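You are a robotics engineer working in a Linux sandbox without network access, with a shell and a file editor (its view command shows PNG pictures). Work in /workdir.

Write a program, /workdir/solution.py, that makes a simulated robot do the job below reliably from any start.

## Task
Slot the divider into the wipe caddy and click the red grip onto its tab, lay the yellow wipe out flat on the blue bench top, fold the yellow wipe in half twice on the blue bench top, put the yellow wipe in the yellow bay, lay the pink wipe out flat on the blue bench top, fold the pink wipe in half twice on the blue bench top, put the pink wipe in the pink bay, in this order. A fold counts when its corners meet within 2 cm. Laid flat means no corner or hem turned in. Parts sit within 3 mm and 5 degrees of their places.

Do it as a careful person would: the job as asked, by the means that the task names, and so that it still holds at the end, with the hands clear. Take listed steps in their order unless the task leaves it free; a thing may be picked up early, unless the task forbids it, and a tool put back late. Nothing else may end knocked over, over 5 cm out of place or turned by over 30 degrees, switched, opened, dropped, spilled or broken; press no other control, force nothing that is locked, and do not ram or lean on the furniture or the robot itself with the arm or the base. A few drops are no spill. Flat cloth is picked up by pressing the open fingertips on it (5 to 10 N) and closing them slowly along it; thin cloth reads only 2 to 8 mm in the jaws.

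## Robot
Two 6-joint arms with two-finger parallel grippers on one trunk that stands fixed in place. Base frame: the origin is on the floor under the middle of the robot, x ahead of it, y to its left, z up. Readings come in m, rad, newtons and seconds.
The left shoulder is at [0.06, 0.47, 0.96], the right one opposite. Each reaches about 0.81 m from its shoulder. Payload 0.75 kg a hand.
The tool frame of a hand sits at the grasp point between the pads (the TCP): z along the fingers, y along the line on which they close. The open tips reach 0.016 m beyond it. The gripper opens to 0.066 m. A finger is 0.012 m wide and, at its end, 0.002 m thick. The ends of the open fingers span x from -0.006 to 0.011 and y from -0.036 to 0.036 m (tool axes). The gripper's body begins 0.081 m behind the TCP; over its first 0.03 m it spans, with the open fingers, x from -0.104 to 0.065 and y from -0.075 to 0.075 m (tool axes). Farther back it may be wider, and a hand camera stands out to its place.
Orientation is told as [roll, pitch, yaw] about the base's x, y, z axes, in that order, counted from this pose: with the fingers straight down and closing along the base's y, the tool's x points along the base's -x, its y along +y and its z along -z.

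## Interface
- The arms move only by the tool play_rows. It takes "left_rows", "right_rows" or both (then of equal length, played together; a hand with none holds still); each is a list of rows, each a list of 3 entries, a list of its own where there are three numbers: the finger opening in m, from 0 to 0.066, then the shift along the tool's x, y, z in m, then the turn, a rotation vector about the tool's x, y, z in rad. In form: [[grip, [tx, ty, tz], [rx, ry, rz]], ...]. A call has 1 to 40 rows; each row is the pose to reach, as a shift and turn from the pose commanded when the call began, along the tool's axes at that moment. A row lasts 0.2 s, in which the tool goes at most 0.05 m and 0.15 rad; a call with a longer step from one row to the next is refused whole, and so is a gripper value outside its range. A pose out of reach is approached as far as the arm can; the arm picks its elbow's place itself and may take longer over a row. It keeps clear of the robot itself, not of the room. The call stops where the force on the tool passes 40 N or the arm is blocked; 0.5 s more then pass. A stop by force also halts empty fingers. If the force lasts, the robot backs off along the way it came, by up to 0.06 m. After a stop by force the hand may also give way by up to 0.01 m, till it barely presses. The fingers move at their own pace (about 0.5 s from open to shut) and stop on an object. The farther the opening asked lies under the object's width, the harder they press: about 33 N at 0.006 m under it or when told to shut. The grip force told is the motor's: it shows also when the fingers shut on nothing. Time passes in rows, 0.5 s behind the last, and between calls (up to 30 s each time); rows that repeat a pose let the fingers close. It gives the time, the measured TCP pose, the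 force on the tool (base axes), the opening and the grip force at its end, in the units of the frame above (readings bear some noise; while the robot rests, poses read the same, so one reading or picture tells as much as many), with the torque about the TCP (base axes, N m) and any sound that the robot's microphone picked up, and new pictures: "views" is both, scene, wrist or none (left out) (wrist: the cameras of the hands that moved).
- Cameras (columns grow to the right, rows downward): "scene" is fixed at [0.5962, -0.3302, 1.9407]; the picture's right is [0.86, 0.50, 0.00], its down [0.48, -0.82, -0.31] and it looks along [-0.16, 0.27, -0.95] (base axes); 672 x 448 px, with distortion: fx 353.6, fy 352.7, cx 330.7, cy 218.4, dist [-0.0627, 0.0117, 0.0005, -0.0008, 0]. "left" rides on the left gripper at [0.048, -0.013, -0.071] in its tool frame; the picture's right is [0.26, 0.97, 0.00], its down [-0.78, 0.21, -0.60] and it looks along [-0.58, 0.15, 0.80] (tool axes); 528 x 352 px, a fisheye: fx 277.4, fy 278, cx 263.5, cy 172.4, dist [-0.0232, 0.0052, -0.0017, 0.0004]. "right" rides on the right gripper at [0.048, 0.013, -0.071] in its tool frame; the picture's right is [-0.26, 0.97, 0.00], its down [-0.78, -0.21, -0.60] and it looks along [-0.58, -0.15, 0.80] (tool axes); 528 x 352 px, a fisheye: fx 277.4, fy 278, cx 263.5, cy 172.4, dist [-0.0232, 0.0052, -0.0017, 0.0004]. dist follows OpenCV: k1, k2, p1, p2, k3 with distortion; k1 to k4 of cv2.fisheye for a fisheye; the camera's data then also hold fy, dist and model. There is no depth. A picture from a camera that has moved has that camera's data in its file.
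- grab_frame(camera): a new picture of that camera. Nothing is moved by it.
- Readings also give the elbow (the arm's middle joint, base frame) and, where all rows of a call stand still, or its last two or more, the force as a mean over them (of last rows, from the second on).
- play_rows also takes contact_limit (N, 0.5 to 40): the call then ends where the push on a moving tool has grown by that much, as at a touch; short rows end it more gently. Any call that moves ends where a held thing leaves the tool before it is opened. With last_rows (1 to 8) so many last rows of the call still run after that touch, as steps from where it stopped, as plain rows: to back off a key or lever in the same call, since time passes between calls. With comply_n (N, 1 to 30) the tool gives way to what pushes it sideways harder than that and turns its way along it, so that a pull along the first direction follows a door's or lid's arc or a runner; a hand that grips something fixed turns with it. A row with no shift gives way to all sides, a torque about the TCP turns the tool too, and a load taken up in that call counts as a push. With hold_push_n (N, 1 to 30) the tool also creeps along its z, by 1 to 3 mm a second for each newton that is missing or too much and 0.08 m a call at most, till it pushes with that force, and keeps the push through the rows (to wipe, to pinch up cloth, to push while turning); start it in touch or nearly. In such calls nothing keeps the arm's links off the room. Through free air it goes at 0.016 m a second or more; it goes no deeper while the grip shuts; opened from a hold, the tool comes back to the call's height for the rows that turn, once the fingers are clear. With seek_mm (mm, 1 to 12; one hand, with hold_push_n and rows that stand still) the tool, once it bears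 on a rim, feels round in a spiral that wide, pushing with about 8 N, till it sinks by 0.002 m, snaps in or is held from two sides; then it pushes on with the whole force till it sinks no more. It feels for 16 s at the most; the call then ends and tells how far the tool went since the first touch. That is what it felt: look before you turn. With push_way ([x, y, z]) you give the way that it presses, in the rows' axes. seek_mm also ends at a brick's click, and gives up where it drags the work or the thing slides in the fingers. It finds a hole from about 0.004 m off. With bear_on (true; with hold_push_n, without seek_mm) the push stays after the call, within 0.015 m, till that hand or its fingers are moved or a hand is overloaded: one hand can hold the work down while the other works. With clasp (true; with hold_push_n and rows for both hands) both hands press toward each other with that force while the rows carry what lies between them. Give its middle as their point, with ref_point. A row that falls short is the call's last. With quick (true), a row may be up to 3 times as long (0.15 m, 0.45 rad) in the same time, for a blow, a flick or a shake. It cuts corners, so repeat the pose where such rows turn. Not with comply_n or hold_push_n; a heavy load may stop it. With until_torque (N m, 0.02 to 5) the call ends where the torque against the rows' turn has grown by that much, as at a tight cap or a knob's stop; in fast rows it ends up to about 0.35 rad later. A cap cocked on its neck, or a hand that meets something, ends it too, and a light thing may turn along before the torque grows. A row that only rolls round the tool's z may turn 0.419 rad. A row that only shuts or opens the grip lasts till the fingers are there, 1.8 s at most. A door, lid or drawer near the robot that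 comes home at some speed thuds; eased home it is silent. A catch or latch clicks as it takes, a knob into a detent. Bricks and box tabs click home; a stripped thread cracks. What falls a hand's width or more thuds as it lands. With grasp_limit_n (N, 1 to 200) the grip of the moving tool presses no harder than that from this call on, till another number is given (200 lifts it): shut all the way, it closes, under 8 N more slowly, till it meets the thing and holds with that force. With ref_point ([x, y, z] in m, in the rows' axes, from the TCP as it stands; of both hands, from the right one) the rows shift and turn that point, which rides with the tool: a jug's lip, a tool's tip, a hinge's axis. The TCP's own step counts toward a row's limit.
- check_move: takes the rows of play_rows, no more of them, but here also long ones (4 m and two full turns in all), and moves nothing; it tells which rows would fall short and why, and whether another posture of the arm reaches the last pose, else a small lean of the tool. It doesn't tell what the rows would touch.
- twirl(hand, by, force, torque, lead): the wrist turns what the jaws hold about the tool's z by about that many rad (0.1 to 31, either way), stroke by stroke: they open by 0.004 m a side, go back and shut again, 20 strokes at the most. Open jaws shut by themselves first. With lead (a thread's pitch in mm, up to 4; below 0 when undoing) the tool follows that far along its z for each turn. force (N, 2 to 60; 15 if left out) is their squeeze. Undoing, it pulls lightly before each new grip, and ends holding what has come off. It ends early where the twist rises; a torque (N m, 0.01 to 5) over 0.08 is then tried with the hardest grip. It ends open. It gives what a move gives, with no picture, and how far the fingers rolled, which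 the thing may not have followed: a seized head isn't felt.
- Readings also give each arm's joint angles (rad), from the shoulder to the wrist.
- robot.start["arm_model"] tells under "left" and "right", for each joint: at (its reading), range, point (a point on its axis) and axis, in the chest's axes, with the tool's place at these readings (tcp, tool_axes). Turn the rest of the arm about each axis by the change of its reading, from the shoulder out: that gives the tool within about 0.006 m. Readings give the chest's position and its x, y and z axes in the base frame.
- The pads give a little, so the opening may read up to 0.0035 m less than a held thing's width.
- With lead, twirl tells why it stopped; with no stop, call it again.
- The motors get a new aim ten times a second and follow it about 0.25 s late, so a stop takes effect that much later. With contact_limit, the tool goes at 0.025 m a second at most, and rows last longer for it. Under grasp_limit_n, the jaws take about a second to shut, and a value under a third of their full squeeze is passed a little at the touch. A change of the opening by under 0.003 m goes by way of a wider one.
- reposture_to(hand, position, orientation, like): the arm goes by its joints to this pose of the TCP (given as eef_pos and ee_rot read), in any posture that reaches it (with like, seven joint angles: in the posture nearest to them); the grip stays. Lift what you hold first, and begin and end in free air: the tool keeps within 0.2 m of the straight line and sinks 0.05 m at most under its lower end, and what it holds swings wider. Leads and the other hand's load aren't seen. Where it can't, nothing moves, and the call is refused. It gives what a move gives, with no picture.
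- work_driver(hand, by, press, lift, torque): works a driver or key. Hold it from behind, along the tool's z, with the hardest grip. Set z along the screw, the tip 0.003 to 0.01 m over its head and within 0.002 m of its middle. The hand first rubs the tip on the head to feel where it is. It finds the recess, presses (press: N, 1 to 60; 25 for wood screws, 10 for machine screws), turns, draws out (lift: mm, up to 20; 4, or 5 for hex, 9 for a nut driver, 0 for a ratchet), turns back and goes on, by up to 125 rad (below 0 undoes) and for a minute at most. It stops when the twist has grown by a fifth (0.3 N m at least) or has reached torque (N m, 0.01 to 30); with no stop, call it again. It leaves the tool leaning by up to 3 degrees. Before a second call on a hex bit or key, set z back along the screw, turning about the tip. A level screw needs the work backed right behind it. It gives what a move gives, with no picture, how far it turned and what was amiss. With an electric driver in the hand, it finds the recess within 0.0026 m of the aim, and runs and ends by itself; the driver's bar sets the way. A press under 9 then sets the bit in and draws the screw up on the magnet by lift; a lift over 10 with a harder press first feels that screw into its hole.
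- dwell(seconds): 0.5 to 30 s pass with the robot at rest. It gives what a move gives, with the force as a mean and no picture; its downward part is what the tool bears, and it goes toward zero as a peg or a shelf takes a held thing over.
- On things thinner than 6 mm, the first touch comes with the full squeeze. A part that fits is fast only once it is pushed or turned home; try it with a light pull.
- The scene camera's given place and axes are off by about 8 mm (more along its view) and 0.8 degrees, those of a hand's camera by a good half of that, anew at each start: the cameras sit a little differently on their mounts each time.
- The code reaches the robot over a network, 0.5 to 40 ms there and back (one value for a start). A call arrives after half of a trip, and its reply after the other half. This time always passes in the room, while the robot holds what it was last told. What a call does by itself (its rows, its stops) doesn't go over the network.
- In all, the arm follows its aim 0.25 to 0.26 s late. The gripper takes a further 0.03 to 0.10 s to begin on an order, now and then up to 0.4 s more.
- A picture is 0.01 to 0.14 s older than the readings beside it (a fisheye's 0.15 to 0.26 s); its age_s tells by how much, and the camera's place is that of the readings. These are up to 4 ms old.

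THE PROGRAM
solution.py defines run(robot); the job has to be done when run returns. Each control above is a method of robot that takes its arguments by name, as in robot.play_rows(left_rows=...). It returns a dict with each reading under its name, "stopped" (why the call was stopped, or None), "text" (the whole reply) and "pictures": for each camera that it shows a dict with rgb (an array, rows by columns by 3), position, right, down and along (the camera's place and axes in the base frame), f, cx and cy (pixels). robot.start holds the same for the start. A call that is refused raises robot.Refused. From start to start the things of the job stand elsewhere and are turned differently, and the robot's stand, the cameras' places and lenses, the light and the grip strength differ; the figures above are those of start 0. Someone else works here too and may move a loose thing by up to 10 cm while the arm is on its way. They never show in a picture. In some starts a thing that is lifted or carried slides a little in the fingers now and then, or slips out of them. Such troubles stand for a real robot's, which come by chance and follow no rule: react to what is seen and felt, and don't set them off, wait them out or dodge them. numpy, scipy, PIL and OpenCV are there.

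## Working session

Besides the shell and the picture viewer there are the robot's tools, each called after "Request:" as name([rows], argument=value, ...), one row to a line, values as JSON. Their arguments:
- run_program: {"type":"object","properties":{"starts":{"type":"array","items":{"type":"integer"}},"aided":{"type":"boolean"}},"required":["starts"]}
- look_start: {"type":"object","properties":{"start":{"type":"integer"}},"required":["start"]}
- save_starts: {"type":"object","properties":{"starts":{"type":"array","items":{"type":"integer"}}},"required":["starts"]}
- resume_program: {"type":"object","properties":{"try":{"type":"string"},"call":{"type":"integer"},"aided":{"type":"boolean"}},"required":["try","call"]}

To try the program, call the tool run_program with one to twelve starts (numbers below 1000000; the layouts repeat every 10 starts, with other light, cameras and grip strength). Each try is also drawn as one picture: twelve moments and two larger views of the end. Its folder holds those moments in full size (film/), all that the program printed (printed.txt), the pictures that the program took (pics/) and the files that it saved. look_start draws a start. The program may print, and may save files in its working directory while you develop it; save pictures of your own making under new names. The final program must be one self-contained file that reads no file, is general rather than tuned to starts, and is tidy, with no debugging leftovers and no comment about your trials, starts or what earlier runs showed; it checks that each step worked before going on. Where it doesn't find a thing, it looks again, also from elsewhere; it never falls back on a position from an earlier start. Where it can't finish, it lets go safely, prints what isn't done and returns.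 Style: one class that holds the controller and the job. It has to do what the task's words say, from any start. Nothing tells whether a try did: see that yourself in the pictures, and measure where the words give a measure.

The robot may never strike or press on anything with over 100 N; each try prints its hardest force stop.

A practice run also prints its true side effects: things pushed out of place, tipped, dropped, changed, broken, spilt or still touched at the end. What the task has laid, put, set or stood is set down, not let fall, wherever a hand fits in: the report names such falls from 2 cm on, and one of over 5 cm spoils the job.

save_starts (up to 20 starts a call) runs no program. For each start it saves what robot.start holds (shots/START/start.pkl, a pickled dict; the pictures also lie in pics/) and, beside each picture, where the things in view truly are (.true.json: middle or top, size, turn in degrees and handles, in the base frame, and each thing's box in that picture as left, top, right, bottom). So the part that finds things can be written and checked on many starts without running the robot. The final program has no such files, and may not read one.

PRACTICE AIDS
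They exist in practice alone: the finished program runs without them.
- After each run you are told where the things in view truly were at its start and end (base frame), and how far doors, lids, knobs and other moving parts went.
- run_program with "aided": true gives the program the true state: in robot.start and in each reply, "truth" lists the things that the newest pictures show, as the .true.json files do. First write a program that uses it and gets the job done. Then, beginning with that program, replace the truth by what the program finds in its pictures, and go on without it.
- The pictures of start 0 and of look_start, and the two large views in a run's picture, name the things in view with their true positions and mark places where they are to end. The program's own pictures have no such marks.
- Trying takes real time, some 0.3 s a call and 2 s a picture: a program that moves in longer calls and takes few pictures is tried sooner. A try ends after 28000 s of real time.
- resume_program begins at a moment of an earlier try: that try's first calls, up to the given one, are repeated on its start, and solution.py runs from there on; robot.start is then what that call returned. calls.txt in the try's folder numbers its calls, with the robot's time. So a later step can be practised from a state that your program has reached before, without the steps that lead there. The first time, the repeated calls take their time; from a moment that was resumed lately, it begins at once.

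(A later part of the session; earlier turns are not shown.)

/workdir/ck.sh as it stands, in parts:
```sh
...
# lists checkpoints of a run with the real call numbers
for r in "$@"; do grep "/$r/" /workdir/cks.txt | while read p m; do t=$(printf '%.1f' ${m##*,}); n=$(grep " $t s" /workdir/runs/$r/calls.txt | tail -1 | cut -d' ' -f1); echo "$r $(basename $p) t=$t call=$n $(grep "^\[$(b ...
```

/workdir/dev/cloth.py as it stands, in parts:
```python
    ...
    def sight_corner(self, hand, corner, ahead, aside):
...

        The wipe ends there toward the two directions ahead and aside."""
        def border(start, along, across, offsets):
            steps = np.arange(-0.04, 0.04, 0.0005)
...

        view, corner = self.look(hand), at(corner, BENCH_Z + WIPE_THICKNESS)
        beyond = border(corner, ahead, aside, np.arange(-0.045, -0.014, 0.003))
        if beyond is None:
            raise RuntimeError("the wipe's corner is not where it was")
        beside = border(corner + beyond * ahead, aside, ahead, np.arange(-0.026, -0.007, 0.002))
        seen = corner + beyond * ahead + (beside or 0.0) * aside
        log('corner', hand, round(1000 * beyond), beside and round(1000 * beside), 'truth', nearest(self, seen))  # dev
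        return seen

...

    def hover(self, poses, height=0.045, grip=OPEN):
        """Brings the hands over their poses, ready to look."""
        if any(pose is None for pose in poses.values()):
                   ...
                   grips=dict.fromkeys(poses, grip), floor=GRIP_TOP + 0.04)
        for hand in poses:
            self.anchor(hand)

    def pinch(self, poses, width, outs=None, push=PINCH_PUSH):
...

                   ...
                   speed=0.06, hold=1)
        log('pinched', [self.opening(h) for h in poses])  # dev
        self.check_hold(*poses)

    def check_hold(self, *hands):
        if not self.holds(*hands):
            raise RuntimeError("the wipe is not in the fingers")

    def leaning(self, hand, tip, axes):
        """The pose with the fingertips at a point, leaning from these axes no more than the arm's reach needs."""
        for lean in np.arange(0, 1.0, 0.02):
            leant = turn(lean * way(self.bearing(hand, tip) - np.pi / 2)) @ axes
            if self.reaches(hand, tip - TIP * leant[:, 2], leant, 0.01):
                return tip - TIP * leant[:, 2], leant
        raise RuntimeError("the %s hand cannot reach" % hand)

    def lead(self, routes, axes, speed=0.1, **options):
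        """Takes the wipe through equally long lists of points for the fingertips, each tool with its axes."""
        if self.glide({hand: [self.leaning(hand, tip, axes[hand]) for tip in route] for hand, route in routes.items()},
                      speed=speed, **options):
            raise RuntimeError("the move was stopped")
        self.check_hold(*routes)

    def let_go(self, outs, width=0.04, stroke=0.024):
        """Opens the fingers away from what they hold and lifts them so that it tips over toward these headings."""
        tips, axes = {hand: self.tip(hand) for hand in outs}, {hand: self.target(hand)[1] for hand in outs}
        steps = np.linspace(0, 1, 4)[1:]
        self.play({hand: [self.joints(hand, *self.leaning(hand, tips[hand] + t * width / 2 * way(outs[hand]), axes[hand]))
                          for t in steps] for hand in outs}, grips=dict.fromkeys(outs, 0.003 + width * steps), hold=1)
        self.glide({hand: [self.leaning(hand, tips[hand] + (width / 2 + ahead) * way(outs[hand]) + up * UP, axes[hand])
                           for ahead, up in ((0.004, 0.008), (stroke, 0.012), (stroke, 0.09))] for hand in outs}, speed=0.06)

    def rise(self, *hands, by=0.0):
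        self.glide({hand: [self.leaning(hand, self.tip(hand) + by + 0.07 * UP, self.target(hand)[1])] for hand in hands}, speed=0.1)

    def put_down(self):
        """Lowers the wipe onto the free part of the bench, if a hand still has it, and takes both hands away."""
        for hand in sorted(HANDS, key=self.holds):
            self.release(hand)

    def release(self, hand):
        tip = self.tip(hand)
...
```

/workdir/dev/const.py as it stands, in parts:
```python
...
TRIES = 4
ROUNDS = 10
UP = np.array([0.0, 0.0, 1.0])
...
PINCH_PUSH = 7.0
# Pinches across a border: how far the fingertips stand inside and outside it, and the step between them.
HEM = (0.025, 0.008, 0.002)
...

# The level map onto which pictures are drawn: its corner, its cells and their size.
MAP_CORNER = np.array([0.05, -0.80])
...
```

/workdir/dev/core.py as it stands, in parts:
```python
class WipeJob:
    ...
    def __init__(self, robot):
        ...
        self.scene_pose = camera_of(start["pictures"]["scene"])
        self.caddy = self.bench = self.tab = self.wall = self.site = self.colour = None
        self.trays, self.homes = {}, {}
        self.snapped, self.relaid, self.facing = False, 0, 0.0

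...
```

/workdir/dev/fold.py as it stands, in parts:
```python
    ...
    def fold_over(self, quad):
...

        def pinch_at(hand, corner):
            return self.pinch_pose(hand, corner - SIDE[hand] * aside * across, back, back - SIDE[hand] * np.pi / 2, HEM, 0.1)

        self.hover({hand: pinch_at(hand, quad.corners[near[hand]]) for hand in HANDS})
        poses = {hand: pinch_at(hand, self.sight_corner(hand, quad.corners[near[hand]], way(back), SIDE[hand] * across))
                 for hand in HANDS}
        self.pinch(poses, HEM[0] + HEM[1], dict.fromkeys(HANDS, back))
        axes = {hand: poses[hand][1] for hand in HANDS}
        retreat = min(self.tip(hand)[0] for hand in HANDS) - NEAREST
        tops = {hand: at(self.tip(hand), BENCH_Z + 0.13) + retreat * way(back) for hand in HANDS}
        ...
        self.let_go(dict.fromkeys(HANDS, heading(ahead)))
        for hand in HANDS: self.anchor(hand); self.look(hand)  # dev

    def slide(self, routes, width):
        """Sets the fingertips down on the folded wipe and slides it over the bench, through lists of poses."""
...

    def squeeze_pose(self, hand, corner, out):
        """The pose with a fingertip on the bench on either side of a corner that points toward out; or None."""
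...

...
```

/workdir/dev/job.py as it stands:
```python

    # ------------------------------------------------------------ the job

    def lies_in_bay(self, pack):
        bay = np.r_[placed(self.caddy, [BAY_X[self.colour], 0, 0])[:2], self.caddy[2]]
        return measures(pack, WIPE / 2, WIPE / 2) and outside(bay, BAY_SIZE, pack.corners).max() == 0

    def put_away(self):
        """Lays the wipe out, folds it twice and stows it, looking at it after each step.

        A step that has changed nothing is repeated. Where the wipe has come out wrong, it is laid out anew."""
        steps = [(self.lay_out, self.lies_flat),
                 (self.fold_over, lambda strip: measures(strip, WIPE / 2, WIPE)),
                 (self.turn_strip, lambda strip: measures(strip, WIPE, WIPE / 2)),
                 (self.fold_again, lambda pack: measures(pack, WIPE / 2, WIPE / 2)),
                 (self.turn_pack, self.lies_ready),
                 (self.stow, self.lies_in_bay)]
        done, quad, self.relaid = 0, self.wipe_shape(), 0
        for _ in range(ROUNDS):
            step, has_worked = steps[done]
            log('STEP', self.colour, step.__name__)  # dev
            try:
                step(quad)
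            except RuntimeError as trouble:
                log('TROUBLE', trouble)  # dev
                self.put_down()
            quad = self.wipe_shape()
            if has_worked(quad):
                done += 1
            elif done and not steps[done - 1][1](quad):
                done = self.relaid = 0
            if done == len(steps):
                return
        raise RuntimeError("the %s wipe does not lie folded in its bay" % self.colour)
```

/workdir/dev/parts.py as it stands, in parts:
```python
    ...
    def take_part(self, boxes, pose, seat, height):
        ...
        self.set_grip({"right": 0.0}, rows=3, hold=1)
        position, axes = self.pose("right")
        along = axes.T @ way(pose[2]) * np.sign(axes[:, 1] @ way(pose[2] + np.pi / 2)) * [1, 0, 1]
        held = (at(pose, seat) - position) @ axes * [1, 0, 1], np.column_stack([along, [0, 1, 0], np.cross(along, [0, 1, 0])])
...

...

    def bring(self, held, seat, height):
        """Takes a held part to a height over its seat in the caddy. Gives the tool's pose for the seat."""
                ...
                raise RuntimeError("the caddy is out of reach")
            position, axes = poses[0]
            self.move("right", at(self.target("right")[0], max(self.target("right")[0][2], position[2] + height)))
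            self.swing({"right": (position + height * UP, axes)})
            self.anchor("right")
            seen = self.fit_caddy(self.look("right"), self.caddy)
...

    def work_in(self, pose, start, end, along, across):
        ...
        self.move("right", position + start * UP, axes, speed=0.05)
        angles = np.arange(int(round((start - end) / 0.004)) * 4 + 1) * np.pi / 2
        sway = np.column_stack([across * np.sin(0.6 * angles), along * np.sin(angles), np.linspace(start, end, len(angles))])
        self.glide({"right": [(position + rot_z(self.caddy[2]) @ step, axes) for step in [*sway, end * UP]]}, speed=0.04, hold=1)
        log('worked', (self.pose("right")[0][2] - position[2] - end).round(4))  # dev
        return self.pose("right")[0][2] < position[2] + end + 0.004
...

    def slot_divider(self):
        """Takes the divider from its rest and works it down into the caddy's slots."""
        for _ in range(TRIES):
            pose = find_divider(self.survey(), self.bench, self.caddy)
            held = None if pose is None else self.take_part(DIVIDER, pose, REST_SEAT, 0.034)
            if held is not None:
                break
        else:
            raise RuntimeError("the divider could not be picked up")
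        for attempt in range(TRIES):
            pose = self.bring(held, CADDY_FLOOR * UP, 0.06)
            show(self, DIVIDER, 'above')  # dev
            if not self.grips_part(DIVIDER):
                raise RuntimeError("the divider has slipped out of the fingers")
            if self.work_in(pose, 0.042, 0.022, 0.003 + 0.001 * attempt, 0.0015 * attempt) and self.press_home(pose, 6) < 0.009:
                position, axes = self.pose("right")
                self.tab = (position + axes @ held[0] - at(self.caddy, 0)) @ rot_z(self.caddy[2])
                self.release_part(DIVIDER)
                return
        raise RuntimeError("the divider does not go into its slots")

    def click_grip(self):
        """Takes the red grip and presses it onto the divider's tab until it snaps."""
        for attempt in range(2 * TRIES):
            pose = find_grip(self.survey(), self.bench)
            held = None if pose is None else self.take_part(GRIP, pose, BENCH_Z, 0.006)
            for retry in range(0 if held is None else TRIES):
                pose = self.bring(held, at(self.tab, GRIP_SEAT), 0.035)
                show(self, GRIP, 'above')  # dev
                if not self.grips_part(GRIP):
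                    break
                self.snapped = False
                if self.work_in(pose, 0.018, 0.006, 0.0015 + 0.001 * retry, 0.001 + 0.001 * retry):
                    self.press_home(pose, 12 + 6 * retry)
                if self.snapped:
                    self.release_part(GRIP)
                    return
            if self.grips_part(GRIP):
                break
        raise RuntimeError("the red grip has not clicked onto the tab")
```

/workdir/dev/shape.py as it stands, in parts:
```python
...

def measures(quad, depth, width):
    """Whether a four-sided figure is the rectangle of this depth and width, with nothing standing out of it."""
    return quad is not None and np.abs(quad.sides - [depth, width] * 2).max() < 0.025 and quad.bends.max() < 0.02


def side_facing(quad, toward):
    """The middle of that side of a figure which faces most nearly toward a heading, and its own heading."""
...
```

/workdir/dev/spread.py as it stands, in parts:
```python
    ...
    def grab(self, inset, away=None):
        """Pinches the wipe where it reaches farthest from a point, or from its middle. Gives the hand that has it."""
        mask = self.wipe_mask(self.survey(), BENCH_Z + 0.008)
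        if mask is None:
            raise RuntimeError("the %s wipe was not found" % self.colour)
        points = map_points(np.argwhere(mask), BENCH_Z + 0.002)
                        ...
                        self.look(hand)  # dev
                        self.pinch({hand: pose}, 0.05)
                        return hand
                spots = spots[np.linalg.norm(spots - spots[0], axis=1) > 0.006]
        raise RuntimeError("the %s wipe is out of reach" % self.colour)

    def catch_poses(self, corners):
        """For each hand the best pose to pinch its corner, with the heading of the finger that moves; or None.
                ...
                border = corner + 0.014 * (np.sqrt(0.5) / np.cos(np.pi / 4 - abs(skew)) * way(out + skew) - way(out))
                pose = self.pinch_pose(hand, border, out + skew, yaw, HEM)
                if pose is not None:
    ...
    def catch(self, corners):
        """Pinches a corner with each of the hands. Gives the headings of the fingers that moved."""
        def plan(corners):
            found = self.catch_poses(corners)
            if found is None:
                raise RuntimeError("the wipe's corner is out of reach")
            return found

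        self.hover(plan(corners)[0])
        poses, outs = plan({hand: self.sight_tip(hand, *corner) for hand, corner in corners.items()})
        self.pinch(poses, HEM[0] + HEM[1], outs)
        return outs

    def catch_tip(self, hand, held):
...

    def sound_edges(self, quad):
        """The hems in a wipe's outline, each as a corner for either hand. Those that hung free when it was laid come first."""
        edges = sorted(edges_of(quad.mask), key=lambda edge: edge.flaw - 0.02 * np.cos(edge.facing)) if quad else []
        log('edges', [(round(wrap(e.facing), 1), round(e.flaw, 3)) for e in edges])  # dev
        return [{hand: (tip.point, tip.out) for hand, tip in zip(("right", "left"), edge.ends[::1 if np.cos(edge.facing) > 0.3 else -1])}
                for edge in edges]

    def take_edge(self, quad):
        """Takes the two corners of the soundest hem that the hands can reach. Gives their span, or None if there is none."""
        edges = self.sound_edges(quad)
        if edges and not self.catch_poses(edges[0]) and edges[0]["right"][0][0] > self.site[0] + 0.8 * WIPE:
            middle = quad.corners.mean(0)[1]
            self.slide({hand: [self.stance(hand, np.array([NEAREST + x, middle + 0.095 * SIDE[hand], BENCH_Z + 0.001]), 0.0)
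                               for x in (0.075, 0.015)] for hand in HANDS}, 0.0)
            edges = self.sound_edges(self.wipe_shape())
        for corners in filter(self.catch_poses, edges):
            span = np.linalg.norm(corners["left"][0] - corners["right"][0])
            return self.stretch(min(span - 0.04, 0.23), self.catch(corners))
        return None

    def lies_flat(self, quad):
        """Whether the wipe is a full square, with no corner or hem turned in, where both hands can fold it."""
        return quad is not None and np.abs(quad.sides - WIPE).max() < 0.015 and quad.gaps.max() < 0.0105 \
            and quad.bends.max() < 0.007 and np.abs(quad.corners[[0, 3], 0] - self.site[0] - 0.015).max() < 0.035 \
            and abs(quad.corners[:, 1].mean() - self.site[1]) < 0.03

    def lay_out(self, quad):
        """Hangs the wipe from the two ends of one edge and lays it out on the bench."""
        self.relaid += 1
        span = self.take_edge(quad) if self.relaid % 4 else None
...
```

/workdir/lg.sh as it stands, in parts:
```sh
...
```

```bash
cd /workdir; for s in 8 9; do grep -h "QUAD\|STATE" runs/086_start$s/log.txt | sed 's/np.int64//g; s/  */ /g' | paste - - | sed 's/\t\[[^]]*\] QUAD//' | grep -v "open 0.[0-6]" | cut -c1-290; done; for r in 095; do V='CHECK\|trays\|fit_caddy' W=200 ./lg.sh ${r}_start2; done
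```

```text
[169 334s 1075r] STATE yellow [[521, 246, 1], [425, -32, 1], [280, 20, 4], [282, 273, 13]] open 0.78 top 24 sides [241, 294, 154, 253] xy 337 3d 337 ([[238, 17], [449, -44], [531, 237], [270, 280]], 'sides', [220, 293, 264, 265], 'gaps', [3, 4, 4, 11], 'bends', [6, 2, 2, 5])
[191 374s 1202r] STATE yellow [[522, 271, 1], [470, -17, 1], [306, 7, 9], [280, 286, 7]] open 0.82 top 16 sides [243, 293, 166, 280] xy 358 3d 358 ([[278, -7], [494, -21], [531, 262], [268, 284]], 'sides', [217, 285, 264, 292], 'gaps', [14, 4, 3, 11], 'bends', [3, 3, 5, 5])
[249 499s 1844r] STATE yellow [[512, 253, 6], [475, -30, 1], [250, 22, 7], [274, 259, 11]] open 0.76 top 25 sides [238, 285, 231, 238] xy 352 3d 352 ([[246, 45], [482, -33], [530, 247], [272, 264]], 'sides', [248, 284, 258, 221], 'gaps', [2, 13, 5, 5], 'bends', [32, 5, 2, 2])
[265 527s 1936r] STATE yellow [[510, 255, 3], [475, -32, 1], [260, 18, 1], [277, 260, 11]] open 0.76 top 21 sides [233, 289, 221, 243] xy 353 3d 353 ([[258, 41], [474, -39], [533, 252], [271, 265]], 'sides', [230, 297, 262, 225], 'gaps', [1, 12, 11, 8], 'bends', [28, 4, 3, 3])
[288 567s 2098r] STATE yellow [[254, 302, 9], [280, 17, 8], [554, 63, 28], [544, 326, 4]] open 0.97 top 28 sides [291, 286, 279, 264] xy 406 3d 406 ([[280, 17], [563, 40], [538, 329], [251, 305]], 'sides', [284, 290, 288, 290], 'gaps', [1, 22, 8, 7], 'bends', [5, 7, 3, 3])
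[302 601s 2164r] STATE yellow [[254, 302, 9], [280, 17, 8], [554, 63, 28], [544, 326, 4]] open 0.97 top 28 sides [291, 286, 279, 264] xy 406 3d 406 ([[280, 17], [563, 40], [538, 329], [251, 305]], 'sides', [284, 290, 288, 290], 'gaps', [2, 22, 8, 7], 'bends', [5, 7, 4, 3])
[362 730s 2793r] STATE yellow [[281, 278, 7], [573, 277, 1], [554, -16, 1], [273, 12, 8]] open 0.96 top 15 sides [266, 292, 294, 282] xy 401 3d 401 ([[280, -8], [552, -15], [569, 276], [274, 276]], 'sides', [273, 291, 294, 285], 'gaps', [6, 7, 6, 6], 'bends', [3, 3, 2, 5])
[371 750s 2843r] STATE yellow [[238, 275, -33], [513, 287, 1], [511, -4, 1], [243, -2, -31]] open 0.9 top 8 sides [277, 277, 291, 270] xy 396 3d 397 ([[246, -12], [511, -6], [507, 285], [254, 275]], 'sides', [264, 291, 253, 287], 'gaps', [1, 9, 5, 1], 'bends', [3, 2, 2, 5])
[387 778s 2946r] STATE yellow [[237, 274, -24], [510, 284, 1], [521, -3, 1], [244, -6, -20]] open 0.92 top 9 sides [280, 274, 287, 278] xy 397 3d 398 ([[247, -15], [517, -4], [511, 286], [254, 274]], 'sides', [270, 289, 258, 289], 'gaps', [5, 6, 11, 0], 'bends', [2, 2, 2, 8])
[409 819s 3113r] STATE yellow [[578, 305, 3], [296, 292, 9], [291, 12, 9], [578, 19, 10]] open 0.99 top 17 sides [286, 282, 280, 287] xy 410 3d 410 ([[287, 11], [577, 13], [572, 305], [280, 300]], 'sides', [289, 291, 292, 290], 'gaps', [3, 10, 6, 12], 'bends', [2, 6, 2, 3])
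[164 299s 860r] STATE yellow [[577, 208, 1], [298, 178, 9], [293, -90, 13], [571, -83, 2]] open 0.93 top 18 sides [291, 281, 268, 278] xy 412 3d 412 ([[298, -82], [573, -85], [582, 204], [290, 185]], 'sides', [274, 288, 293, 267], 'gaps', [1, 5, 9, 8], 'bends', [3, 4, 2, 2])
[188 339s 1009r] STATE yellow [[285, 194, 10], [572, 196, 1], [584, -93, 5], [298, -89, 13]] open 0.98 top 13 sides [283, 287, 289, 286] xy 414 3d 414 ([[289, -98], [581, -97], [573, 192], [285, 189]], 'sides', [292, 288, 287, 288], 'gaps', [12, 3, 4, 1], 'bends', [1, 2, 3, 2])
[211 380s 1138r] STATE yellow [[580, 195, 1], [298, 188, 8], [281, -93, 12], [559, -82, 1]] open 0.99 top 12 sides [278, 282, 282, 278] xy 415 3d 415 ([[280, -94], [571, -99], [580, 191], [289, 195]], 'sides', [291, 290, 291, 289], 'gaps', [6, 12, 6, 9], 'bends', [4, 1, 2, 1])
[271 506s 1754r] STATE yellow [[559, 177, 4], [511, -103, 1], [252, -96, 12], [279, 153, 11]] open 0.88 top 24 sides [281, 284, 259, 250] xy 411 3d 411 ([[262, -70], [525, -121], [564, 173], [273, 163]], 'sides', [268, 296, 291, 233], 'gaps', [3, 15, 8, 8], 'bends', [20, 4, 2, 4])
[293 545s 1891r] STATE yellow [[287, 194, 3], [297, -83, 8], [573, -105, 8], [570, 173, 1]] open 0.98 top 13 sides [284, 277, 277, 278] xy 414 3d 414 ([[282, -99], [574, -105], [575, 180], [287, 192]], 'sides', [292, 285, 288, 291], 'gaps', [14, 3, 7, 5], 'bends', [2, 3, 2, 1])
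[315 584s 2034r] STATE yellow [[569, 215, 4], [565, -60, 1], [288, -91, 6], [294, 182, 10]] open 0.98 top 10 sides [277, 275, 279, 273] xy 415 3d 415 ([[289, -94], [579, -76], [570, 211], [283, 196]], 'sides', [291, 286, 288, 290], 'gaps', [4, 13, 4, 12], 'bends', [2, 2, 3, 1])
[409 785s 3077r] STATE yellow [[282, -87, 4], [557, -60, 10], [572, 215, 7], [287, 196, 1]] open 0.98 top 11 sides [283, 276, 275, 286] xy 419 3d 419 ([[283, -88], [570, -76], [572, 212], [282, 200]], 'sides', [288, 289, 291, 288], 'gaps', [3, 12, 3, 7], 'bends', [2, 2, 2, 3])
[430 825s 3224r] STATE yellow [[580, -95, 9], [559, 184, 10], [284, 191, 5], [308, -80, 1]] open 0.97 top 10 sides [273, 280, 275, 272] xy 412 3d 412 ([[289, -98], [580, -97], [575, 192], [286, 194]], 'sides', [291, 288, 289, 292], 'gaps', [17, 4, 10, 7], 'bends', [2, 1, 2, 4])
[453 865s 3360r] STATE yellow [[286, -94, 5], [289, 183, 1], [566, 209, 1], [532, -40, 1]] open 0.96 top 11 sides [252, 277, 278, 251] xy 413 3d 413 ([[287, -101], [573, -78], [567, 207], [276, 191]], 'sides', [287, 286, 291, 292], 'gaps', [7, 39, 8, 11], 'bends', [27, 27, 2, 2])
== 095_start2
[0 478s 0r] resumed ['/workdir/runs/091_start2/ck_250.pkl', '268'] ((0.4883), '/workdir/runs/084_start1/ck_238.pkl')
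[272 484s 10r] STATE yellow [[594, -52, 2], [592, -40, 10], [588, -46, 13], [591, -54, 1]] open 0.27 top 14 sides [4, 15, 8, 15] xy 14 3d 17
[272 484s 10r] QUAD ([[458, -95], [598, -53], [554, 92], [416, 48]], 'sides', [147, 151, 144, 149], 'gaps', [3, 4, 9, 3], 'bends', [1, 2, 1, 1])
[277 497s 54r] slid {'left': ([ 4.6, 3.6, -3.5])}
[280 504s 68r] STATE yellow [[391, -73, 2], [402, -69, 10], [396, -65, 13], [389, -71, 1]] open 0.27 top 14 sides [3, 14, 8, 15] xy 13 3d 16
[280 504s 68r] QUAD ([[396, -73], [526, -3], [457, 125], [327, 58]], 'sides', [148, 145, 146, 148], 'gaps', [2, 7, 4, 3], 'bends', [3, 1, 1, 1])
[283 511s 82r] corner right 1 1 truth (0, [-5, 1, 2])
[284 512s 85r] down {'right': ([-2.5, -0.3, 0.5], (0.0))}
[287 522s 188r] pinched [0.0034]
[288 522s 190r] held [[-14, -18, -4], [-10, -14, 5], [-12, -9, 12], [-13, -20, -5]]
[290 526s 215r] hang [[-8, -16, -10], [-7, -16, 0], [-11, -14, 9], [-6, -18, -12]]
[296 537s 284r] down [[-18, -11, -3], [-14, -10, 6], [-12, -4, 18], [-17, -14, -11]]
[300 542s 305r] let go [[-6, 6, 9], [11, 7, 20], [-2, 12, 27], [0, 0, 6]] xy 17 3d 24 top 36
[302 546s 313r] STATE yellow [[532, -272, 9], [549, -271, 20], [536, -266, 27], [538, -278, 6]] open 0.24 top 36 sides [9, 20, 16, 24] xy 17 3d 24
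[302 546s 313r] QUAD ([[544, -268], [674, -265], [678, -122], [526, -136]], 'sides', [129, 143, 153, 133], 'gaps', [6, 2, 6, 5], 'bends', [2, 1, 1, 2])
[308 555s 339r] patted [[0, 0, 6], [20, -1, 11], [7, 2, 13], [8, -7, 6]] xy 20 3d 21 top 31
[310 559s 348r] STATE yellow [[531, -271, 6], [551, -272, 11], [538, -269, 13], [539, -278, 6]] open 0.25 top 31 sides [11, 21, 13, 11] xy 20 3d 21
[310 559s 348r] QUAD ([[544, -271], [678, -263], [678, -122], [526, -135]], 'sides', [135, 141, 152, 137], 'gaps', [2, 2, 6, 5], 'bends', [3, 1, 2, 2])
```

```bash
cd /workdir; cp -r dev bak/dev_102; python3 - <<'EOF'
import re
def sub(path, old, new, count=1):
    s = open(path).read()
    assert s.count(old) >= 1, (path, old)
    open(path, 'w').write(s.replace(old, new, count))

# ---- const
s = open('dev/const.py').read()
a, b = s.index('# Pinches across a border'), s.index('# The level map')
s = s[:a] + '''# Pinches across a border, in the order in which they are tried:
# how far the fingertips stand inside and outside it, and the step between them.
HEM = ((0.025, 0.008, 0.002), (0.03, 0.007, 0.0005), (0.03, 0.007, 0.004))
SPINE = ((0.025, 0.012, 0.006), (0.03, 0.008, 0.0045), (0.035, 0.008, 0.002))
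SQUEEZE_PUSH, SLIDE_PUSH, STROKE_PUSH, PIN_PUSH, PAT_PUSH = 5.0, 4.0, 1.5, 8.0, 6.0
# The fingertips' ways. Down onto a corner: how far inside it, and how high.
PAT = ((0.03, 0.045), (0.022, 0.028), (0.013, 0.004))
# In the first fold, in two legs: how far short of the far edge, and how high.
FIRST_FOLD = (((0.135, 0.10), (0.085, 0.068)), ((0.044, 0.04), (0.012, 0.02)))
# Across a bay, corner to corner: how far short of their end, and how high.
INTO_BAY = ((0.215, 0.28), (0.215, 0.21), (0.10, 0.10), (0.03, 0.04), (0.0, 0.016))

''' + s[b:]
s = s.replace('ROUNDS = 10', 'ROUNDS = 40')
open('dev/const.py', 'w').write(s)

# ---- core
sub('dev/core.py', "self.caddy = self.bench = self.tab = self.wall = self.site = self.colour = None", "self.caddy = self.bench = self.origin = self.tab = self.wall = self.site = self.colour = None")
sub('dev/core.py', "self.snapped, self.relaid, self.facing = False, 0, 0.0", "self.snapped, self.facing = False, 0.0\n        self.layings = self.misses = self.smoothings = 0")

# ---- parts
sub('dev/parts.py', '''        position, axes = self.pose("right")
        along =''', '''        self.origin = position, axes = self.pose("right")
        along =''')
sub('dev/parts.py', '''    def bring(self, held, seat, height):''', '''    def raise_over(self, pose, height):
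        """Takes what the right hand holds to a height over a pose, first upward, then across."""
        here = self.target("right")[0]
        self.move("right", at(here, max(here[2], pose[0][2] + height, CADDY_RIM + 0.065)))
        self.swing({"right": (pose[0] + height * UP, pose[1])})

    def return_part(self, boxes):
        """Sets a held part down where it was picked up."""
        self.raise_over(self.origin, 0.06)
        for attempt in range(TRIES):
            if self.work_in(self.origin, 0.03, 0.0, 0.0, 0.001 + 0.001 * attempt):
                break
        self.release_part(boxes)

    def bring(self, held, seat, height):''')
sub('dev/parts.py', '''            position, axes = poses[0]
            self.move("right", at(self.target("right")[0], max(self.target("right")[0][2], position[2] + height)))
            self.swing({"right": (position + height * UP, axes)})
''', '''            self.raise_over(poses[0], height)
''')
sub('dev/parts.py', '''            self.survey()
        return position, axes
''', '''            self.survey()
        return poses[0]
''')
sub('dev/parts.py', '''        angles = np.arange(int(round((start - end) / 0.004)) * 4 + 1) * np.pi / 2
        sway = np.column_stack([across * np.sin(0.6 * angles), along * np.sin(angles), np.linspace(start, end, len(angles))])
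        self.glide({"right": [(position + rot_z(self.caddy[2]) @ step, axes) for step in [*sway, end * UP]]}, speed=0.04, hold=1)
''', '''        angles = np.arange(33) * np.pi / 2
        sway = np.column_stack([across * np.sin(0.6 * angles), along * np.sin(angles), np.linspace(start, end, len(angles))])
        self.glide({"right": [(position + rot_z(heading(axes[:, 1])) @ step, axes) for step in [*sway, end * UP]]},
                   speed=0.04, hold=1)
''')
s = open('dev/parts.py').read()
a = s.index('    def slot_divider')
s = s[:a] + '''    def slot_divider(self):
        """Takes the divider from its rest and works it down into the caddy's slots.

        A divider that has missed them has tilted in the fingers, so it goes back into its rest."""
        for attempt in range(2 * TRIES):
            pose = find_divider(self.survey(), self.bench, self.caddy)
            held = None if pose is None else self.take_part(DIVIDER, pose, REST_SEAT, 0.034)
            if held is None:
                continue
            pose = self.bring(held, CADDY_FLOOR * UP, 0.06)
            show(self, DIVIDER, 'above')  # dev
            along, across = 0.003 + 0.001 * (attempt // 2 % 2), 0.001 + 0.001 * (attempt % 3)
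            if self.work_in(pose, 0.041, 0.027, along, across) and self.press_home(pose, 6) < 0.009 and self.grips_part(DIVIDER):
                position, axes = self.pose("right")
                self.tab = (position + axes @ held[0] - at(self.caddy, 0)) @ rot_z(self.caddy[2])
                self.release_part(DIVIDER)
                return
            self.return_part(DIVIDER)
        raise RuntimeError("the divider is not in its slots")

    def click_grip(self):
        """Takes the red grip and presses it onto the divider's tab until it snaps."""
        for _ in range(2 * TRIES):
            pose = find_grip(self.survey(), self.bench)
            held = None if pose is None else self.take_part(GRIP, pose, BENCH_Z, 0.006)
            for retry in range(0 if held is None else 3):
                pose = self.bring(held, at(self.tab, GRIP_SEAT), 0.035)
                show(self, GRIP, 'above')  # dev
                if not self.grips_part(GRIP):
                    break
                self.snapped = False
                if self.work_in(pose, 0.018, 0.006, 0.0015 + 0.001 * retry, 0.001 + 0.001 * retry):
                    self.press_home(pose, 12 + 6 * retry)
                if self.snapped:
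                    self.release_part(GRIP)
                    return
            if self.grips_part(GRIP):
                self.return_part(GRIP)
        raise RuntimeError("the red grip has not clicked onto the tab")
'''
open('dev/parts.py', 'w').write(s)

# ---- vis helper
s = open('dev/shape.py').read()
s = s.replace('''def measures(quad, depth, width):
    """Whether a four-sided figure is the rectangle of this depth and width, with nothing standing out of it."""
    return quad is not None and np.abs(quad.sides - [depth, width] * 2).max() < 0.025 and quad.bends.max() < 0.02
''', '''def measures(quad, depth, width, over=0.025, under=0.025, bend=0.02):
    """Whether a four-sided figure is the rectangle of this depth and width, with nothing standing out of it."""
    excess = np.inf if quad is None else quad.sides - [depth, width] * 2
    return np.all((-under < excess) & (excess < over)) and quad.bends.max() < bend
''')
a = s.index('def side_facing')
s = s[:a] + '''def corner_toward(quad, toward):
    """That corner of a figure which points most nearly toward a heading, and its own heading."""
    return max(zip(quad.corners, quad.outs), key=lambda corner: np.cos(corner[1] - toward))


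def border_from(view, cloth, start, along, offsets, reach=0.04):
    """How far from a point the cloth gives way to the bench along a direction, or None.

    It is looked for on lines that lie beside the point by the offsets, counted to the left."""
    steps = np.arange(-reach, reach, 0.0005)
    pixels = project(view, start + offsets[:, None, None] * np.cross(UP, along) + steps[:, None] * along)
    cloth, bare = (sample(mask, pixels) > 0.5 for mask in (cloth, view.blue))
    ends = cloth[:, :-7] & ~cloth[:, 1:-6] & bare[:, 7:]
    found = [steps[np.flatnonzero(line)[-1]] for line in ends if line.any()]
    return np.median(found) if len(found) > 2 + len(offsets) // 20 else None
'''
open('dev/shape.py', 'w').write(s)

# ---- cloth
s = open('dev/cloth.py').read()
a, b = s.index('        def border(start, along'), s.index("        log('corner'")
s = s[:a] + '''        view, corner = self.look(hand), at(corner, BENCH_Z + WIPE_THICKNESS)
        cloth, side = getattr(view, self.colour), np.cross(ahead, aside)[2]
        beyond = border_from(view, cloth, corner, ahead, side * np.arange(-0.045, -0.014, 0.003))
        if beyond is None:
            raise RuntimeError("the wipe's corner is not where it was")
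        beside = border_from(view, cloth, corner + beyond * ahead, aside, -side * np.arange(-0.026, -0.007, 0.002))
        seen = corner + beyond * ahead + (beside or 0.0) * aside
''' + s[b:]
s = s.replace('''        log('pinched', [self.opening(h) for h in poses])  # dev
        self.check_hold(*poses)
''', '''        log('pinched', [self.opening(h) for h in poses])  # dev

    def nip(self, hands, plan, styles=HEM):
        """Pinches a border with each hand; one that misses looks again and tries the next style.

        plan gives the poses of some hands for a style and the headings of the fingers that move; so does this."""
        poses, outs, empty = {}, {}, hands
        for style in styles:
            for known, planned in zip((poses, outs), plan(empty, style)):
                known.update(planned)
            self.pinch({hand: poses[hand] for hand in empty}, style[0] + style[1], outs)
            empty = [hand for hand in hands if not self.holds(hand)]
            if not empty:
                return poses, outs
            self.glide({hand: [(poses[hand][0] + 0.04 * UP, poses[hand][1])] for hand in empty},
                       grips=dict.fromkeys(empty, OPEN), speed=0.06, hold=3)
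        raise RuntimeError("the wipe is not in the fingers")

    def squeeze_pose(self, corner, out, depth):
        """The right hand's pose with a fingertip on the bench on either side of a corner that points toward out; or None."""
        pose = self.stance("right", at(corner, BENCH_Z) - depth * way(out), out + np.pi, True)
        return pose and (pose[0] - FINGER_MIDDLE * pose[1][:, 0], pose[1])

    def squeeze(self, corner, out, depth, width):
        """Takes all layers of a corner from their sides, with the right hand that hovers over it."""
        seen = self.sight_corner("right", corner, way(out - np.pi / 4), way(out + np.pi / 4))
        self.pinch({"right": self.squeeze_pose(seen, out, depth)}, width, push=SQUEEZE_PUSH)
        log('held', rel(self, 'right', truth(self, 'right')))  # dev
        self.check_hold("right")

    def touch_pose(self, hand, corner, out, inset, z=0.001):
        """The pose with the lowest edge of the shut fingers inside a corner, so high over the bench; or None."""
        point = at(corner, BENCH_Z + z) - inset * way(out)
        pose = self.stance(hand, point, self.bearing(hand, point))
        return pose and (pose[0] - np.interp(-pose[1][2, 0], [0, 0.15], [FINGER_MIDDLE, 0.0075]) * pose[1][:, 0], pose[1])

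    def pat(self, corners, raised=0.0, push=PAT_PUSH):
        """Presses corners flat that may stand up, coming down on them from inside. Leaves any that is out of reach."""
        routes = {hand: [self.touch_pose(hand, *corner, inset, z + raised) for inset, z in PAT] for hand, corner in corners.items()}
        routes = {hand: route for hand, route in routes.items() if all(route) and self.clearance({hand: route[-1]}) > -raised}
        if routes:
            self.hover({hand: route[0] for hand, route in routes.items()}, 0.01, 0.0, False)
            self.glide({hand: route[:-1] for hand, route in routes.items()}, speed=0.06)
            self.glide({hand: route[-1:] for hand, route in routes.items()}, speed=0.05, pushes=dict.fromkeys(routes, push), hold=1)
            log('patted', {h: (1000 * (self.pose(h)[0] - routes[h][-1][0])).round(1).tolist() for h in routes})  # dev
            self.rise(*routes)
''')
s = s.replace('''    def hover(self, poses, height=0.045, grip=OPEN):
        """Brings the hands over their poses, ready to look."""''', '''    def hover(self, poses, height=0.045, grip=OPEN, steady=True):
        """Brings the hands over their poses; if steady, they are ready to look."""''')
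s = s.replace('''        for hand in poses:
            self.anchor(hand)
''', '''        for hand in poses if steady else ():
            self.anchor(hand)
''')
open('dev/cloth.py', 'w').write(s)

# ---- spread
sub('dev/spread.py', '''                        self.pinch({hand: pose}, 0.05)
''', '''                        self.pinch({hand: pose}, 0.05)
                        self.check_hold(hand)
''')
sub('dev/spread.py', "def catch_poses(self, corners):", "def catch_poses(self, corners, style=HEM[0]):")
sub('dev/spread.py', "out + skew, yaw, HEM)", "out + skew, yaw, style)")
sub('dev/spread.py', '''        def plan(corners):
            found = self.catch_poses(corners)
            if found is None:
                raise RuntimeError("the wipe's corner is out of reach")
            return found

        self.hover(plan(corners)[0])
        poses, outs = plan({hand: self.sight_tip(hand, *corner) for hand, corner in corners.items()})
        self.pinch(poses, HEM[0] + HEM[1], outs)
        return outs
''', '''        def plan(hands, style):
            found = self.catch_poses({hand: self.sight_tip(hand, *corners[hand]) for hand in hands}, style)
            if found is None:
                raise RuntimeError("the wipe's corner is out of reach")
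            return found

        self.hover(self.catch_poses(corners)[0])
        return self.nip(list(corners), plan)[1]
''')
s = open('dev/spread.py').read()
a = s.index('    def sound_edges')
s = s[:a] + '''    def sound_edges(self, quad):
        """The hems in a wipe's outline, each as a corner for either hand. Those that hung free when it was laid come first."""
        if self.lies_square(quad):
            return [{hand: (quad.corners[k] - (quad.gaps[k] - 0.003) * way(quad.outs[k]), quad.outs[k])
                     for hand, k in (("right", 1), ("left", 2))}]
        edges = sorted(edges_of(quad.mask), key=lambda edge: edge.flaw - 0.02 * np.cos(edge.facing)) if quad else []
        log('edges', [(round(wrap(e.facing), 1), round(e.flaw, 3)) for e in edges])  # dev
        return [{hand: (tip.point, tip.out) for hand, tip in zip(("right", "left"), edge.ends[::1 if np.cos(edge.facing) > 0.3 else -1])}
                for edge in edges if min(tip.point[0] for tip in edge.ends) > NEAREST - 0.01]

    def bring_near(self, quad, edge):
        """Slides a spread wipe until the hands can reach an edge of it. Gives whether there was such a place."""
        middle, spare = quad.corners.mean(0), quad.corners[:, 0].min() - outline_of(self.bench, BENCH_SIZE)[:, 0].min()
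        shifts = [np.array([x, y, 0]) for x, y in product(-np.arange(0, spare + 0.025, 0.015), np.arange(-0.045, 0.05, 0.015))]
        for shift in sorted(shifts, key=np.linalg.norm)[1:] if np.linalg.norm(middle - self.site - [WIPE / 2, 0, 0]) < 0.08 else ():
            if self.catch_poses({hand: (point + shift, out) for hand, (point, out) in edge.items()}):
                shift = shift + 0.012 * unit(shift)
                log('bring near', shift)  # dev
                self.slide({hand: [self.stance(hand, at(middle + step + [-0.03, 0.1 * SIDE[hand], 0], BENCH_Z + 0.001), 0.0)
                                   for step in (0, shift)] for hand in HANDS}, 0.0)
                return True
        return False

    def take_edge(self, quad):
        """Takes the two corners of the soundest hem that the hands can reach. Gives their span, or None if there is none."""
        edges = self.sound_edges(quad)
        if edges and not self.catch_poses(edges[0]) and self.bring_near(quad, edges[0]):
            edges = self.sound_edges(self.wipe_shape())
        for corners in filter(self.catch_poses, edges):
            span = np.linalg.norm(corners["left"][0] - corners["right"][0])
            return self.stretch(min(span - 0.04, 0.23), self.catch(corners))
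        return None

    def smooth_out(self, quad):
        """Strokes each corner outward while the other hand pins the opposite one, and presses it down."""
        for pair in ({"right": 0, "left": 2}, {"right": 1, "left": 3}):
            strokes = {hand: [self.touch_pose(hand, quad.corners[k], quad.outs[k], inset) for inset in (0.055, 0.009)]
                       for hand, k in pair.items()}
            if not all(map(all, strokes.values())):
                continue
            self.hover({hand: stroke[0] for hand, stroke in strokes.items()}, 0.03, 0.0)
            self.glide({hand: stroke[:1] for hand, stroke in strokes.items()}, speed=0.07, pushes=dict.fromkeys(HANDS, STROKE_PUSH))
            for hand, other in OTHER.items():
                log('stroke', hand, 'room %.3f' % self.clearance({hand: strokes[hand][1]}), (1000 * (self.pose(hand)[0] - strokes[hand][0][0])).round(1))  # dev
                if self.clearance({hand: strokes[hand][1]}) > -0.003:
                    self.glide({hand: strokes[hand], other: [self.target(other)] * 2}, speed=0.03,
                               pushes={hand: STROKE_PUSH, other: PIN_PUSH}, hold=1)
            self.play({hand: [self.goal[hand]] for hand in HANDS}, pushes=dict.fromkeys(HANDS, PAT_PUSH), hold=1)
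            log('stroked', {h: ((1000 * (self.pose(h)[0] - strokes[h][1][0])).round(1).tolist(), (self.look(h), nearest(self, self.tip(h)))[1]) for h in HANDS})  # dev
            self.rise(*HANDS)

    def lies_square(self, quad):
        """Whether the wipe is spread out, but for its very corners."""
        return measures(quad, WIPE, WIPE, 0.018, 0.018, 0.009) and quad.gaps.max() < 0.025

    def lies_at_site(self, quad):
        return np.abs(quad.corners[[0, 3], 0] - self.site[0] - 0.01).max() < 0.035 and abs(quad.corners[:, 1].mean() - self.site[1]) < 0.035

    def lies_flat(self, quad):
        """Whether the wipe is a full square, with no corner or hem turned in, where both hands can fold it."""
        return self.smoothings > 0 and measures(quad, WIPE, WIPE, 0.013, 0.013, 0.007) and self.lies_at_site(quad) \\
            and quad.gaps.max() < min(0.008 + 0.001 * self.layings, 0.012)

    def lay_out(self, quad):
        """Smooths a wipe that is spread out. Any other is hung from the two ends of one edge and laid out anew."""
        square = self.lies_square(quad)
        if square and self.lies_at_site(quad) and self.smoothings < 1:
            self.smoothings += 1
            log('SMOOTH')  # dev
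            self.smooth_out(quad)
            return
        self.layings, self.misses, self.smoothings = self.layings + 1, 0 if square else self.misses + 1, 0
        span = self.take_edge(quad) if self.misses < 3 else None
        log('RELAY' if span else 'SCRATCH')  # dev
        if span is None:
            self.misses, span = 0, self.find_edge(0.015 + 0.005 * ((self.layings - 1) % 3))
        self.trail_by_both(span - 0.005, 0.29, 0.275, 0.005)
        self.let_go({hand: SIDE[hand] * 0.75 * np.pi for hand in HANDS}, 0.02, 0.018)
'''
open('dev/spread.py', 'w').write(s)

# ---- fold
s = open('dev/fold.py').read()
s = s.replace('''        def pinch_at(hand, corner):
            return self.pinch_pose(hand, corner - SIDE[hand] * aside * across, back, back - SIDE[hand] * np.pi / 2, HEM, 0.1)

        self.hover({hand: pinch_at(hand, quad.corners[near[hand]]) for hand in HANDS})
        poses = {hand: pinch_at(hand, self.sight_corner(hand, quad.corners[near[hand]], way(back), SIDE[hand] * across))
                 for hand in HANDS}
        self.pinch(poses, HEM[0] + HEM[1], dict.fromkeys(HANDS, back))
        axes = {hand: poses[hand][1] for hand in HANDS}
''', '''        def beside(hand, corner, style):
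            return self.pinch_pose(hand, corner - SIDE[hand] * aside * across, back, back - SIDE[hand] * np.pi / 2, style, 0.1)

        def plan(hands, style):
            corners = {hand: self.sight_corner(hand, quad.corners[near[hand]], way(back), SIDE[hand] * across) for hand in hands}
            return {hand: beside(hand, corners[hand], style) for hand in hands}, dict.fromkeys(hands, back)

        self.hover({hand: beside(hand, quad.corners[near[hand]], HEM[0]) for hand in HANDS})
        axes = {hand: pose[1] for hand, pose in self.nip(HANDS, plan)[0].items()}
''')
s = s.replace('''        for hand in HANDS: self.anchor(hand); self.look(hand)  # dev

    def slide(''', '''        tell(self, 'let go')  # dev
        self.pat({hand: (goals[hand], heading(ahead + SIDE[hand] * along)) for hand in HANDS})

    def slide(''')
a = s.index('    def squeeze_pose')
s = s[:a] + '''    def lower_length(self, hand, far, ahead):
        """The length of the layer that lies under a hanging flap, as a hand's camera sees it; or None."""
        view, offsets = self.look(hand), np.arange(-0.07, 0.07, 0.002)
        ends = [border_from(view, getattr(view, self.colour), at(start, BENCH_Z + z), along, offsets, 0.028)
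                for start, z, along in ((far, 0.003, ahead), (far - 0.155 * ahead, 0.008, -ahead))]
        return None if None in ends else 0.155 + sum(ends)

    def fold_again(self, strip):
        """Lays the near end of the strip on the far one.

        The left hand pinches it beside the first fold. The right one squeezes the two loose corners from
        their sides, which alone catches the lower one too. They stay curled back until they are let go."""
        across = unit(strip.corners[3] - strip.corners[0])
        ahead = np.cross(across, UP)
        back, out = heading(-ahead), heading(-ahead - across)

        def beside(corner, style):
            return self.pinch_pose("left", corner - 0.02 * across, back, back - np.pi / 2, style, 0.45)

        def plan(_, style):
            return {"left": beside(self.sight_corner("left", strip.corners[3], way(back), across), style)}, {"left": back}

        def hold_at(shorts, z, share):
            self.lead({hand: [ends[hand] - shorts[hand] * ahead + z * UP] for hand in HANDS},
                      {"left": left[1], "right": attitude(out + np.pi - share * np.pi / 2)}, speed=0.08, hold=2)
            log('at', shorts, self.opening('right'), rel(self, 'right', truth(self, 'right')))  # dev

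        self.hover({"right": self.squeeze_pose(strip.corners[0], out, 0.014), "left": beside(strip.corners[3], SPINE[0])}, 0.035)
        self.squeeze(strip.corners[0], out, 0.014, 0.046)
        left = self.nip(["left"], plan, SPINE)[0]["left"]
        ends = {hand: at(self.tip(hand), BENCH_Z) + ((self.tip("right") - self.tip(hand)) @ ahead + 0.215) * ahead for hand in HANDS}
        hold_at(dict.fromkeys(HANDS, 0.215), 0.125, 0.4)
        expected = ends["left"] + 0.014 * across
        shift = at(self.sight_corner("left", expected, ahead, across) - expected, 0)
        ends, ahead = {hand: end + shift for hand, end in ends.items()}, unit(0.215 * ahead + shift)
        hold_at({"right": 0.145, "left": 0.132}, 0.10, 0.7)
        shorts, far = {"right": 0.098, "left": 0.078}, (ends["left"] + ends["right"]) / 2
        # The flap rolls off the lower layer until that is half as long as the strip.
        for attempt in range(TRIES + 1):
            hold_at(shorts, 0.068, 0.95)
            lengths = {hand: self.lower_length(hand, far, ahead) for hand in HANDS}
            steps = {hand: 0.018 * (attempt == 0) if length is None else np.clip(2 * (length - 0.147), 0, min(0.02, shorts[hand] - 0.04))
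                     for hand, length in lengths.items()}
            log('lower', lengths, steps)  # dev
            if max(steps.values()) < 0.005:
                break
            shorts = {hand: shorts[hand] - steps[hand] for hand in HANDS}
        hold_at({hand: short - 0.022 for hand, short in shorts.items()}, 0.022, 1.0)
        self.set_grip(dict.fromkeys(HANDS, 0.03), rows=3, hold=2)
        self.rise(*HANDS, by=0.02 * ahead)
        self.facing = heading(ahead) - np.pi / 4
        tell(self, 'folded')  # dev
        self.pat_pack()

    def pat_pack(self, raised=0.0, push=PAT_PUSH):
        """Presses down the open corner of the wipe that is folded twice."""
        pack = self.wipe_shape()
        if measures(pack, WIPE / 2, WIPE / 2):
            self.pat({"right": corner_toward(pack, self.facing)}, raised, push)

    def lies_folded(self, pack):
        """Whether the pack's outline is so small that its layers must lie on one another."""
        return measures(pack, WIPE / 2, WIPE / 2, np.array([0.0085, 0.012, 0.012, 0.012]), bend=0.009)

    def turn_pack(self, pack):
        """Slides and turns the pack, with open fingers on it, so that its open corner points at the right hand."""
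        centre, out = at(pack.corners.mean(0), BENCH_Z + 0.006), corner_toward(pack, self.facing)[1]
        goal, spin = [self.site[0] + 0.10, self.wall + 0.13, centre[2]], wrap(-1.9 - out)
        options, shares = [], np.linspace(0, 1, 9)
        for hand, lead in product(HANDS, (0.0, 0.3, -0.3)):
            yaws = self.bearing(hand, goal) + (shares - 0.5) * spin + lead
            route = [self.stance(hand, spot, yaw, True) for spot, yaw in zip(between([centre, goal], shares), yaws)]
            if all(pose is not None and self.clearance({hand: pose}) > 0.01 for pose in route):
                options.append((max(axes[2, 2] for _, axes in route), hand, route))
        if not options:
            raise RuntimeError("the wipe is out of reach")
        _, hand, route = min(options, key=lambda option: option[0])
        self.slide({hand: route}, OPEN)
        self.facing = out + spin

    def lies_ready(self, pack):
        if not measures(pack, WIPE / 2, WIPE / 2):
            return False
        corner, out = corner_toward(pack, self.facing)
        pose = self.squeeze_pose(corner, out, 0.016)
        return abs(wrap(out + 1.9)) < 0.5 and pose is not None and pose[1][2, 2] < -0.9 and self.clearance({"right": pose}) > 0

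    def bay_route(self):
        """The heading of the bay's diagonal that the right hand follows best, toward the divider, and the way along it."""
        middle, options = placed(self.caddy, [BAY_X[self.colour], 0, BENCH_Z]), []
        for side in (-1, 1):
            out = self.caddy[2] + heading([-np.sign(BAY_X[self.colour]), side])
            route = [middle + (0.085 - short) * way(out) + z * UP for short, z in INTO_BAY]
            with suppress(RuntimeError):
                leans = [self.leaning("right", tip, attitude(out + np.pi))[1][2, 2] for tip in route]
                options.append((max(leans) + 0.25 * side, out, route))
        if not options:
            raise RuntimeError("the bay is out of reach")
        return min(options, key=lambda option: option[0])[1:]

    def stow(self, pack):
        """Lifts the pack by its open corner, which keeps the layers together, and lays it across its bay."""
        corner, out = corner_toward(pack, self.facing)
        final, route = self.bay_route()
        self.hover({"right": self.squeeze_pose(corner, out, 0.016)}, 0.035)
        self.squeeze(corner, out, 0.016, OPEN)
        tip, axes = self.tip("right"), {"right": attitude(final + np.pi)}
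        self.lead({"right": [at(tip - back * way(out), BENCH_Z + z) for back, z in ((0, 0.045), (0.08, 0.16), (0.12, 0.27))]},
                  {"right": attitude(out + np.pi)})
        self.lead({"right": route[:1]}, axes, speed=0.12, hold=4)
        log('hang', rel(self, 'right', truth(self, 'right')))  # dev
        self.lead({"right": route[1:]}, axes, speed=0.08, hold=1)
        log('down', rel(self, 'right', truth(self, 'right')))  # dev
        self.set_grip({"right": 0.022}, rows=3, hold=2)
        self.rise("right", by=0.008 * way(final))
        self.facing = final
        self.pat_pack(CADDY_FLOOR - BENCH_Z + 0.003, 4.0)
'''
open('dev/fold.py', 'w').write(s)

open('dev/job.py', 'w').write('''
    # ------------------------------------------------------------ the job

    def lies_in_bay(self, pack):
        bay = np.r_[placed(self.caddy, [BAY_X[self.colour], 0, 0])[:2], self.caddy[2]]
        return measures(pack, WIPE / 2, WIPE / 2, 0.016) and outside(bay, BAY_SIZE, pack.corners).max() < 0.003

    def put_away(self, colour):
        """Lays a wipe out, folds it twice and stows it, looking at it after each step.

        A step that has changed nothing is repeated. Where the wipe has come out wrong, it is laid out anew."""
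        steps = [(self.lay_out, self.lies_flat),
                 (self.fold_over, lambda strip: measures(strip, WIPE / 2, WIPE, 0.011, bend=0.009)),
                 (self.turn_strip, lambda strip: measures(strip, WIPE, WIPE / 2)),
                 (self.fold_again, self.lies_folded),
                 (self.turn_pack, self.lies_ready),
                 (self.stow, self.lies_in_bay)]
        self.colour, self.layings, self.misses, self.smoothings = colour, 0, 0, 0
        done, repeats, quad = 0, 0, self.wipe_shape()
        for _ in range(ROUNDS):
            step, has_worked = steps[done]
            log('STEP', self.colour, step.__name__)  # dev
            if SPY.t > getattr(self, 'cap', 1e9): raise KeyError('cap')  # dev
            before = quad
            try:
                step(quad)
            except (RuntimeError, self.robot.Refused) as trouble:
                log('TROUBLE', trouble)  # dev
                self.put_down()
            quad = self.wipe_shape()
            if has_worked(quad):
                done, repeats = done + 1, 0
            elif done and repeats < TRIES and quad is not None and measures(quad, *np.roll(before.sides, -np.argmin(np.linalg.norm(before.corners - quad.corners[0], axis=1)))[:2], 0.015, 0.015):
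                repeats += 1
            elif done:
                done = repeats = self.layings = self.misses = self.smoothings = 0
            if done == len(steps):
                return
        raise RuntimeError("the %s wipe does not lie folded in its bay" % colour)
''')
EOF
cat >> dev/dbg.py <<'EOF'


def tell(job, name, cam='right'):
    C = truth(job, cam); t = SPY.truth[job.colour + ' wipe']
    log(name, (1000 * (C - [*C[np.argmin(C[:, 2]), :2], BENCH_Z])).round().astype(int).tolist(), pairs(C), 'top', round(1000 * (t['top_z'] - BENCH_Z)))
EOF
cat dev/off.py
```

```text
import sys; sys.path.insert(0,'/workdir/dev')
from show import *
exec(open('/workdir/solution.py').read())
def log(*a): print(*a)
def J(ck):
    job=WipeJob.__new__(WipeJob); job.__dict__.update(pickle.load(open('/workdir/runs/'+ck+'.pkl','rb'))[1]); return job
```

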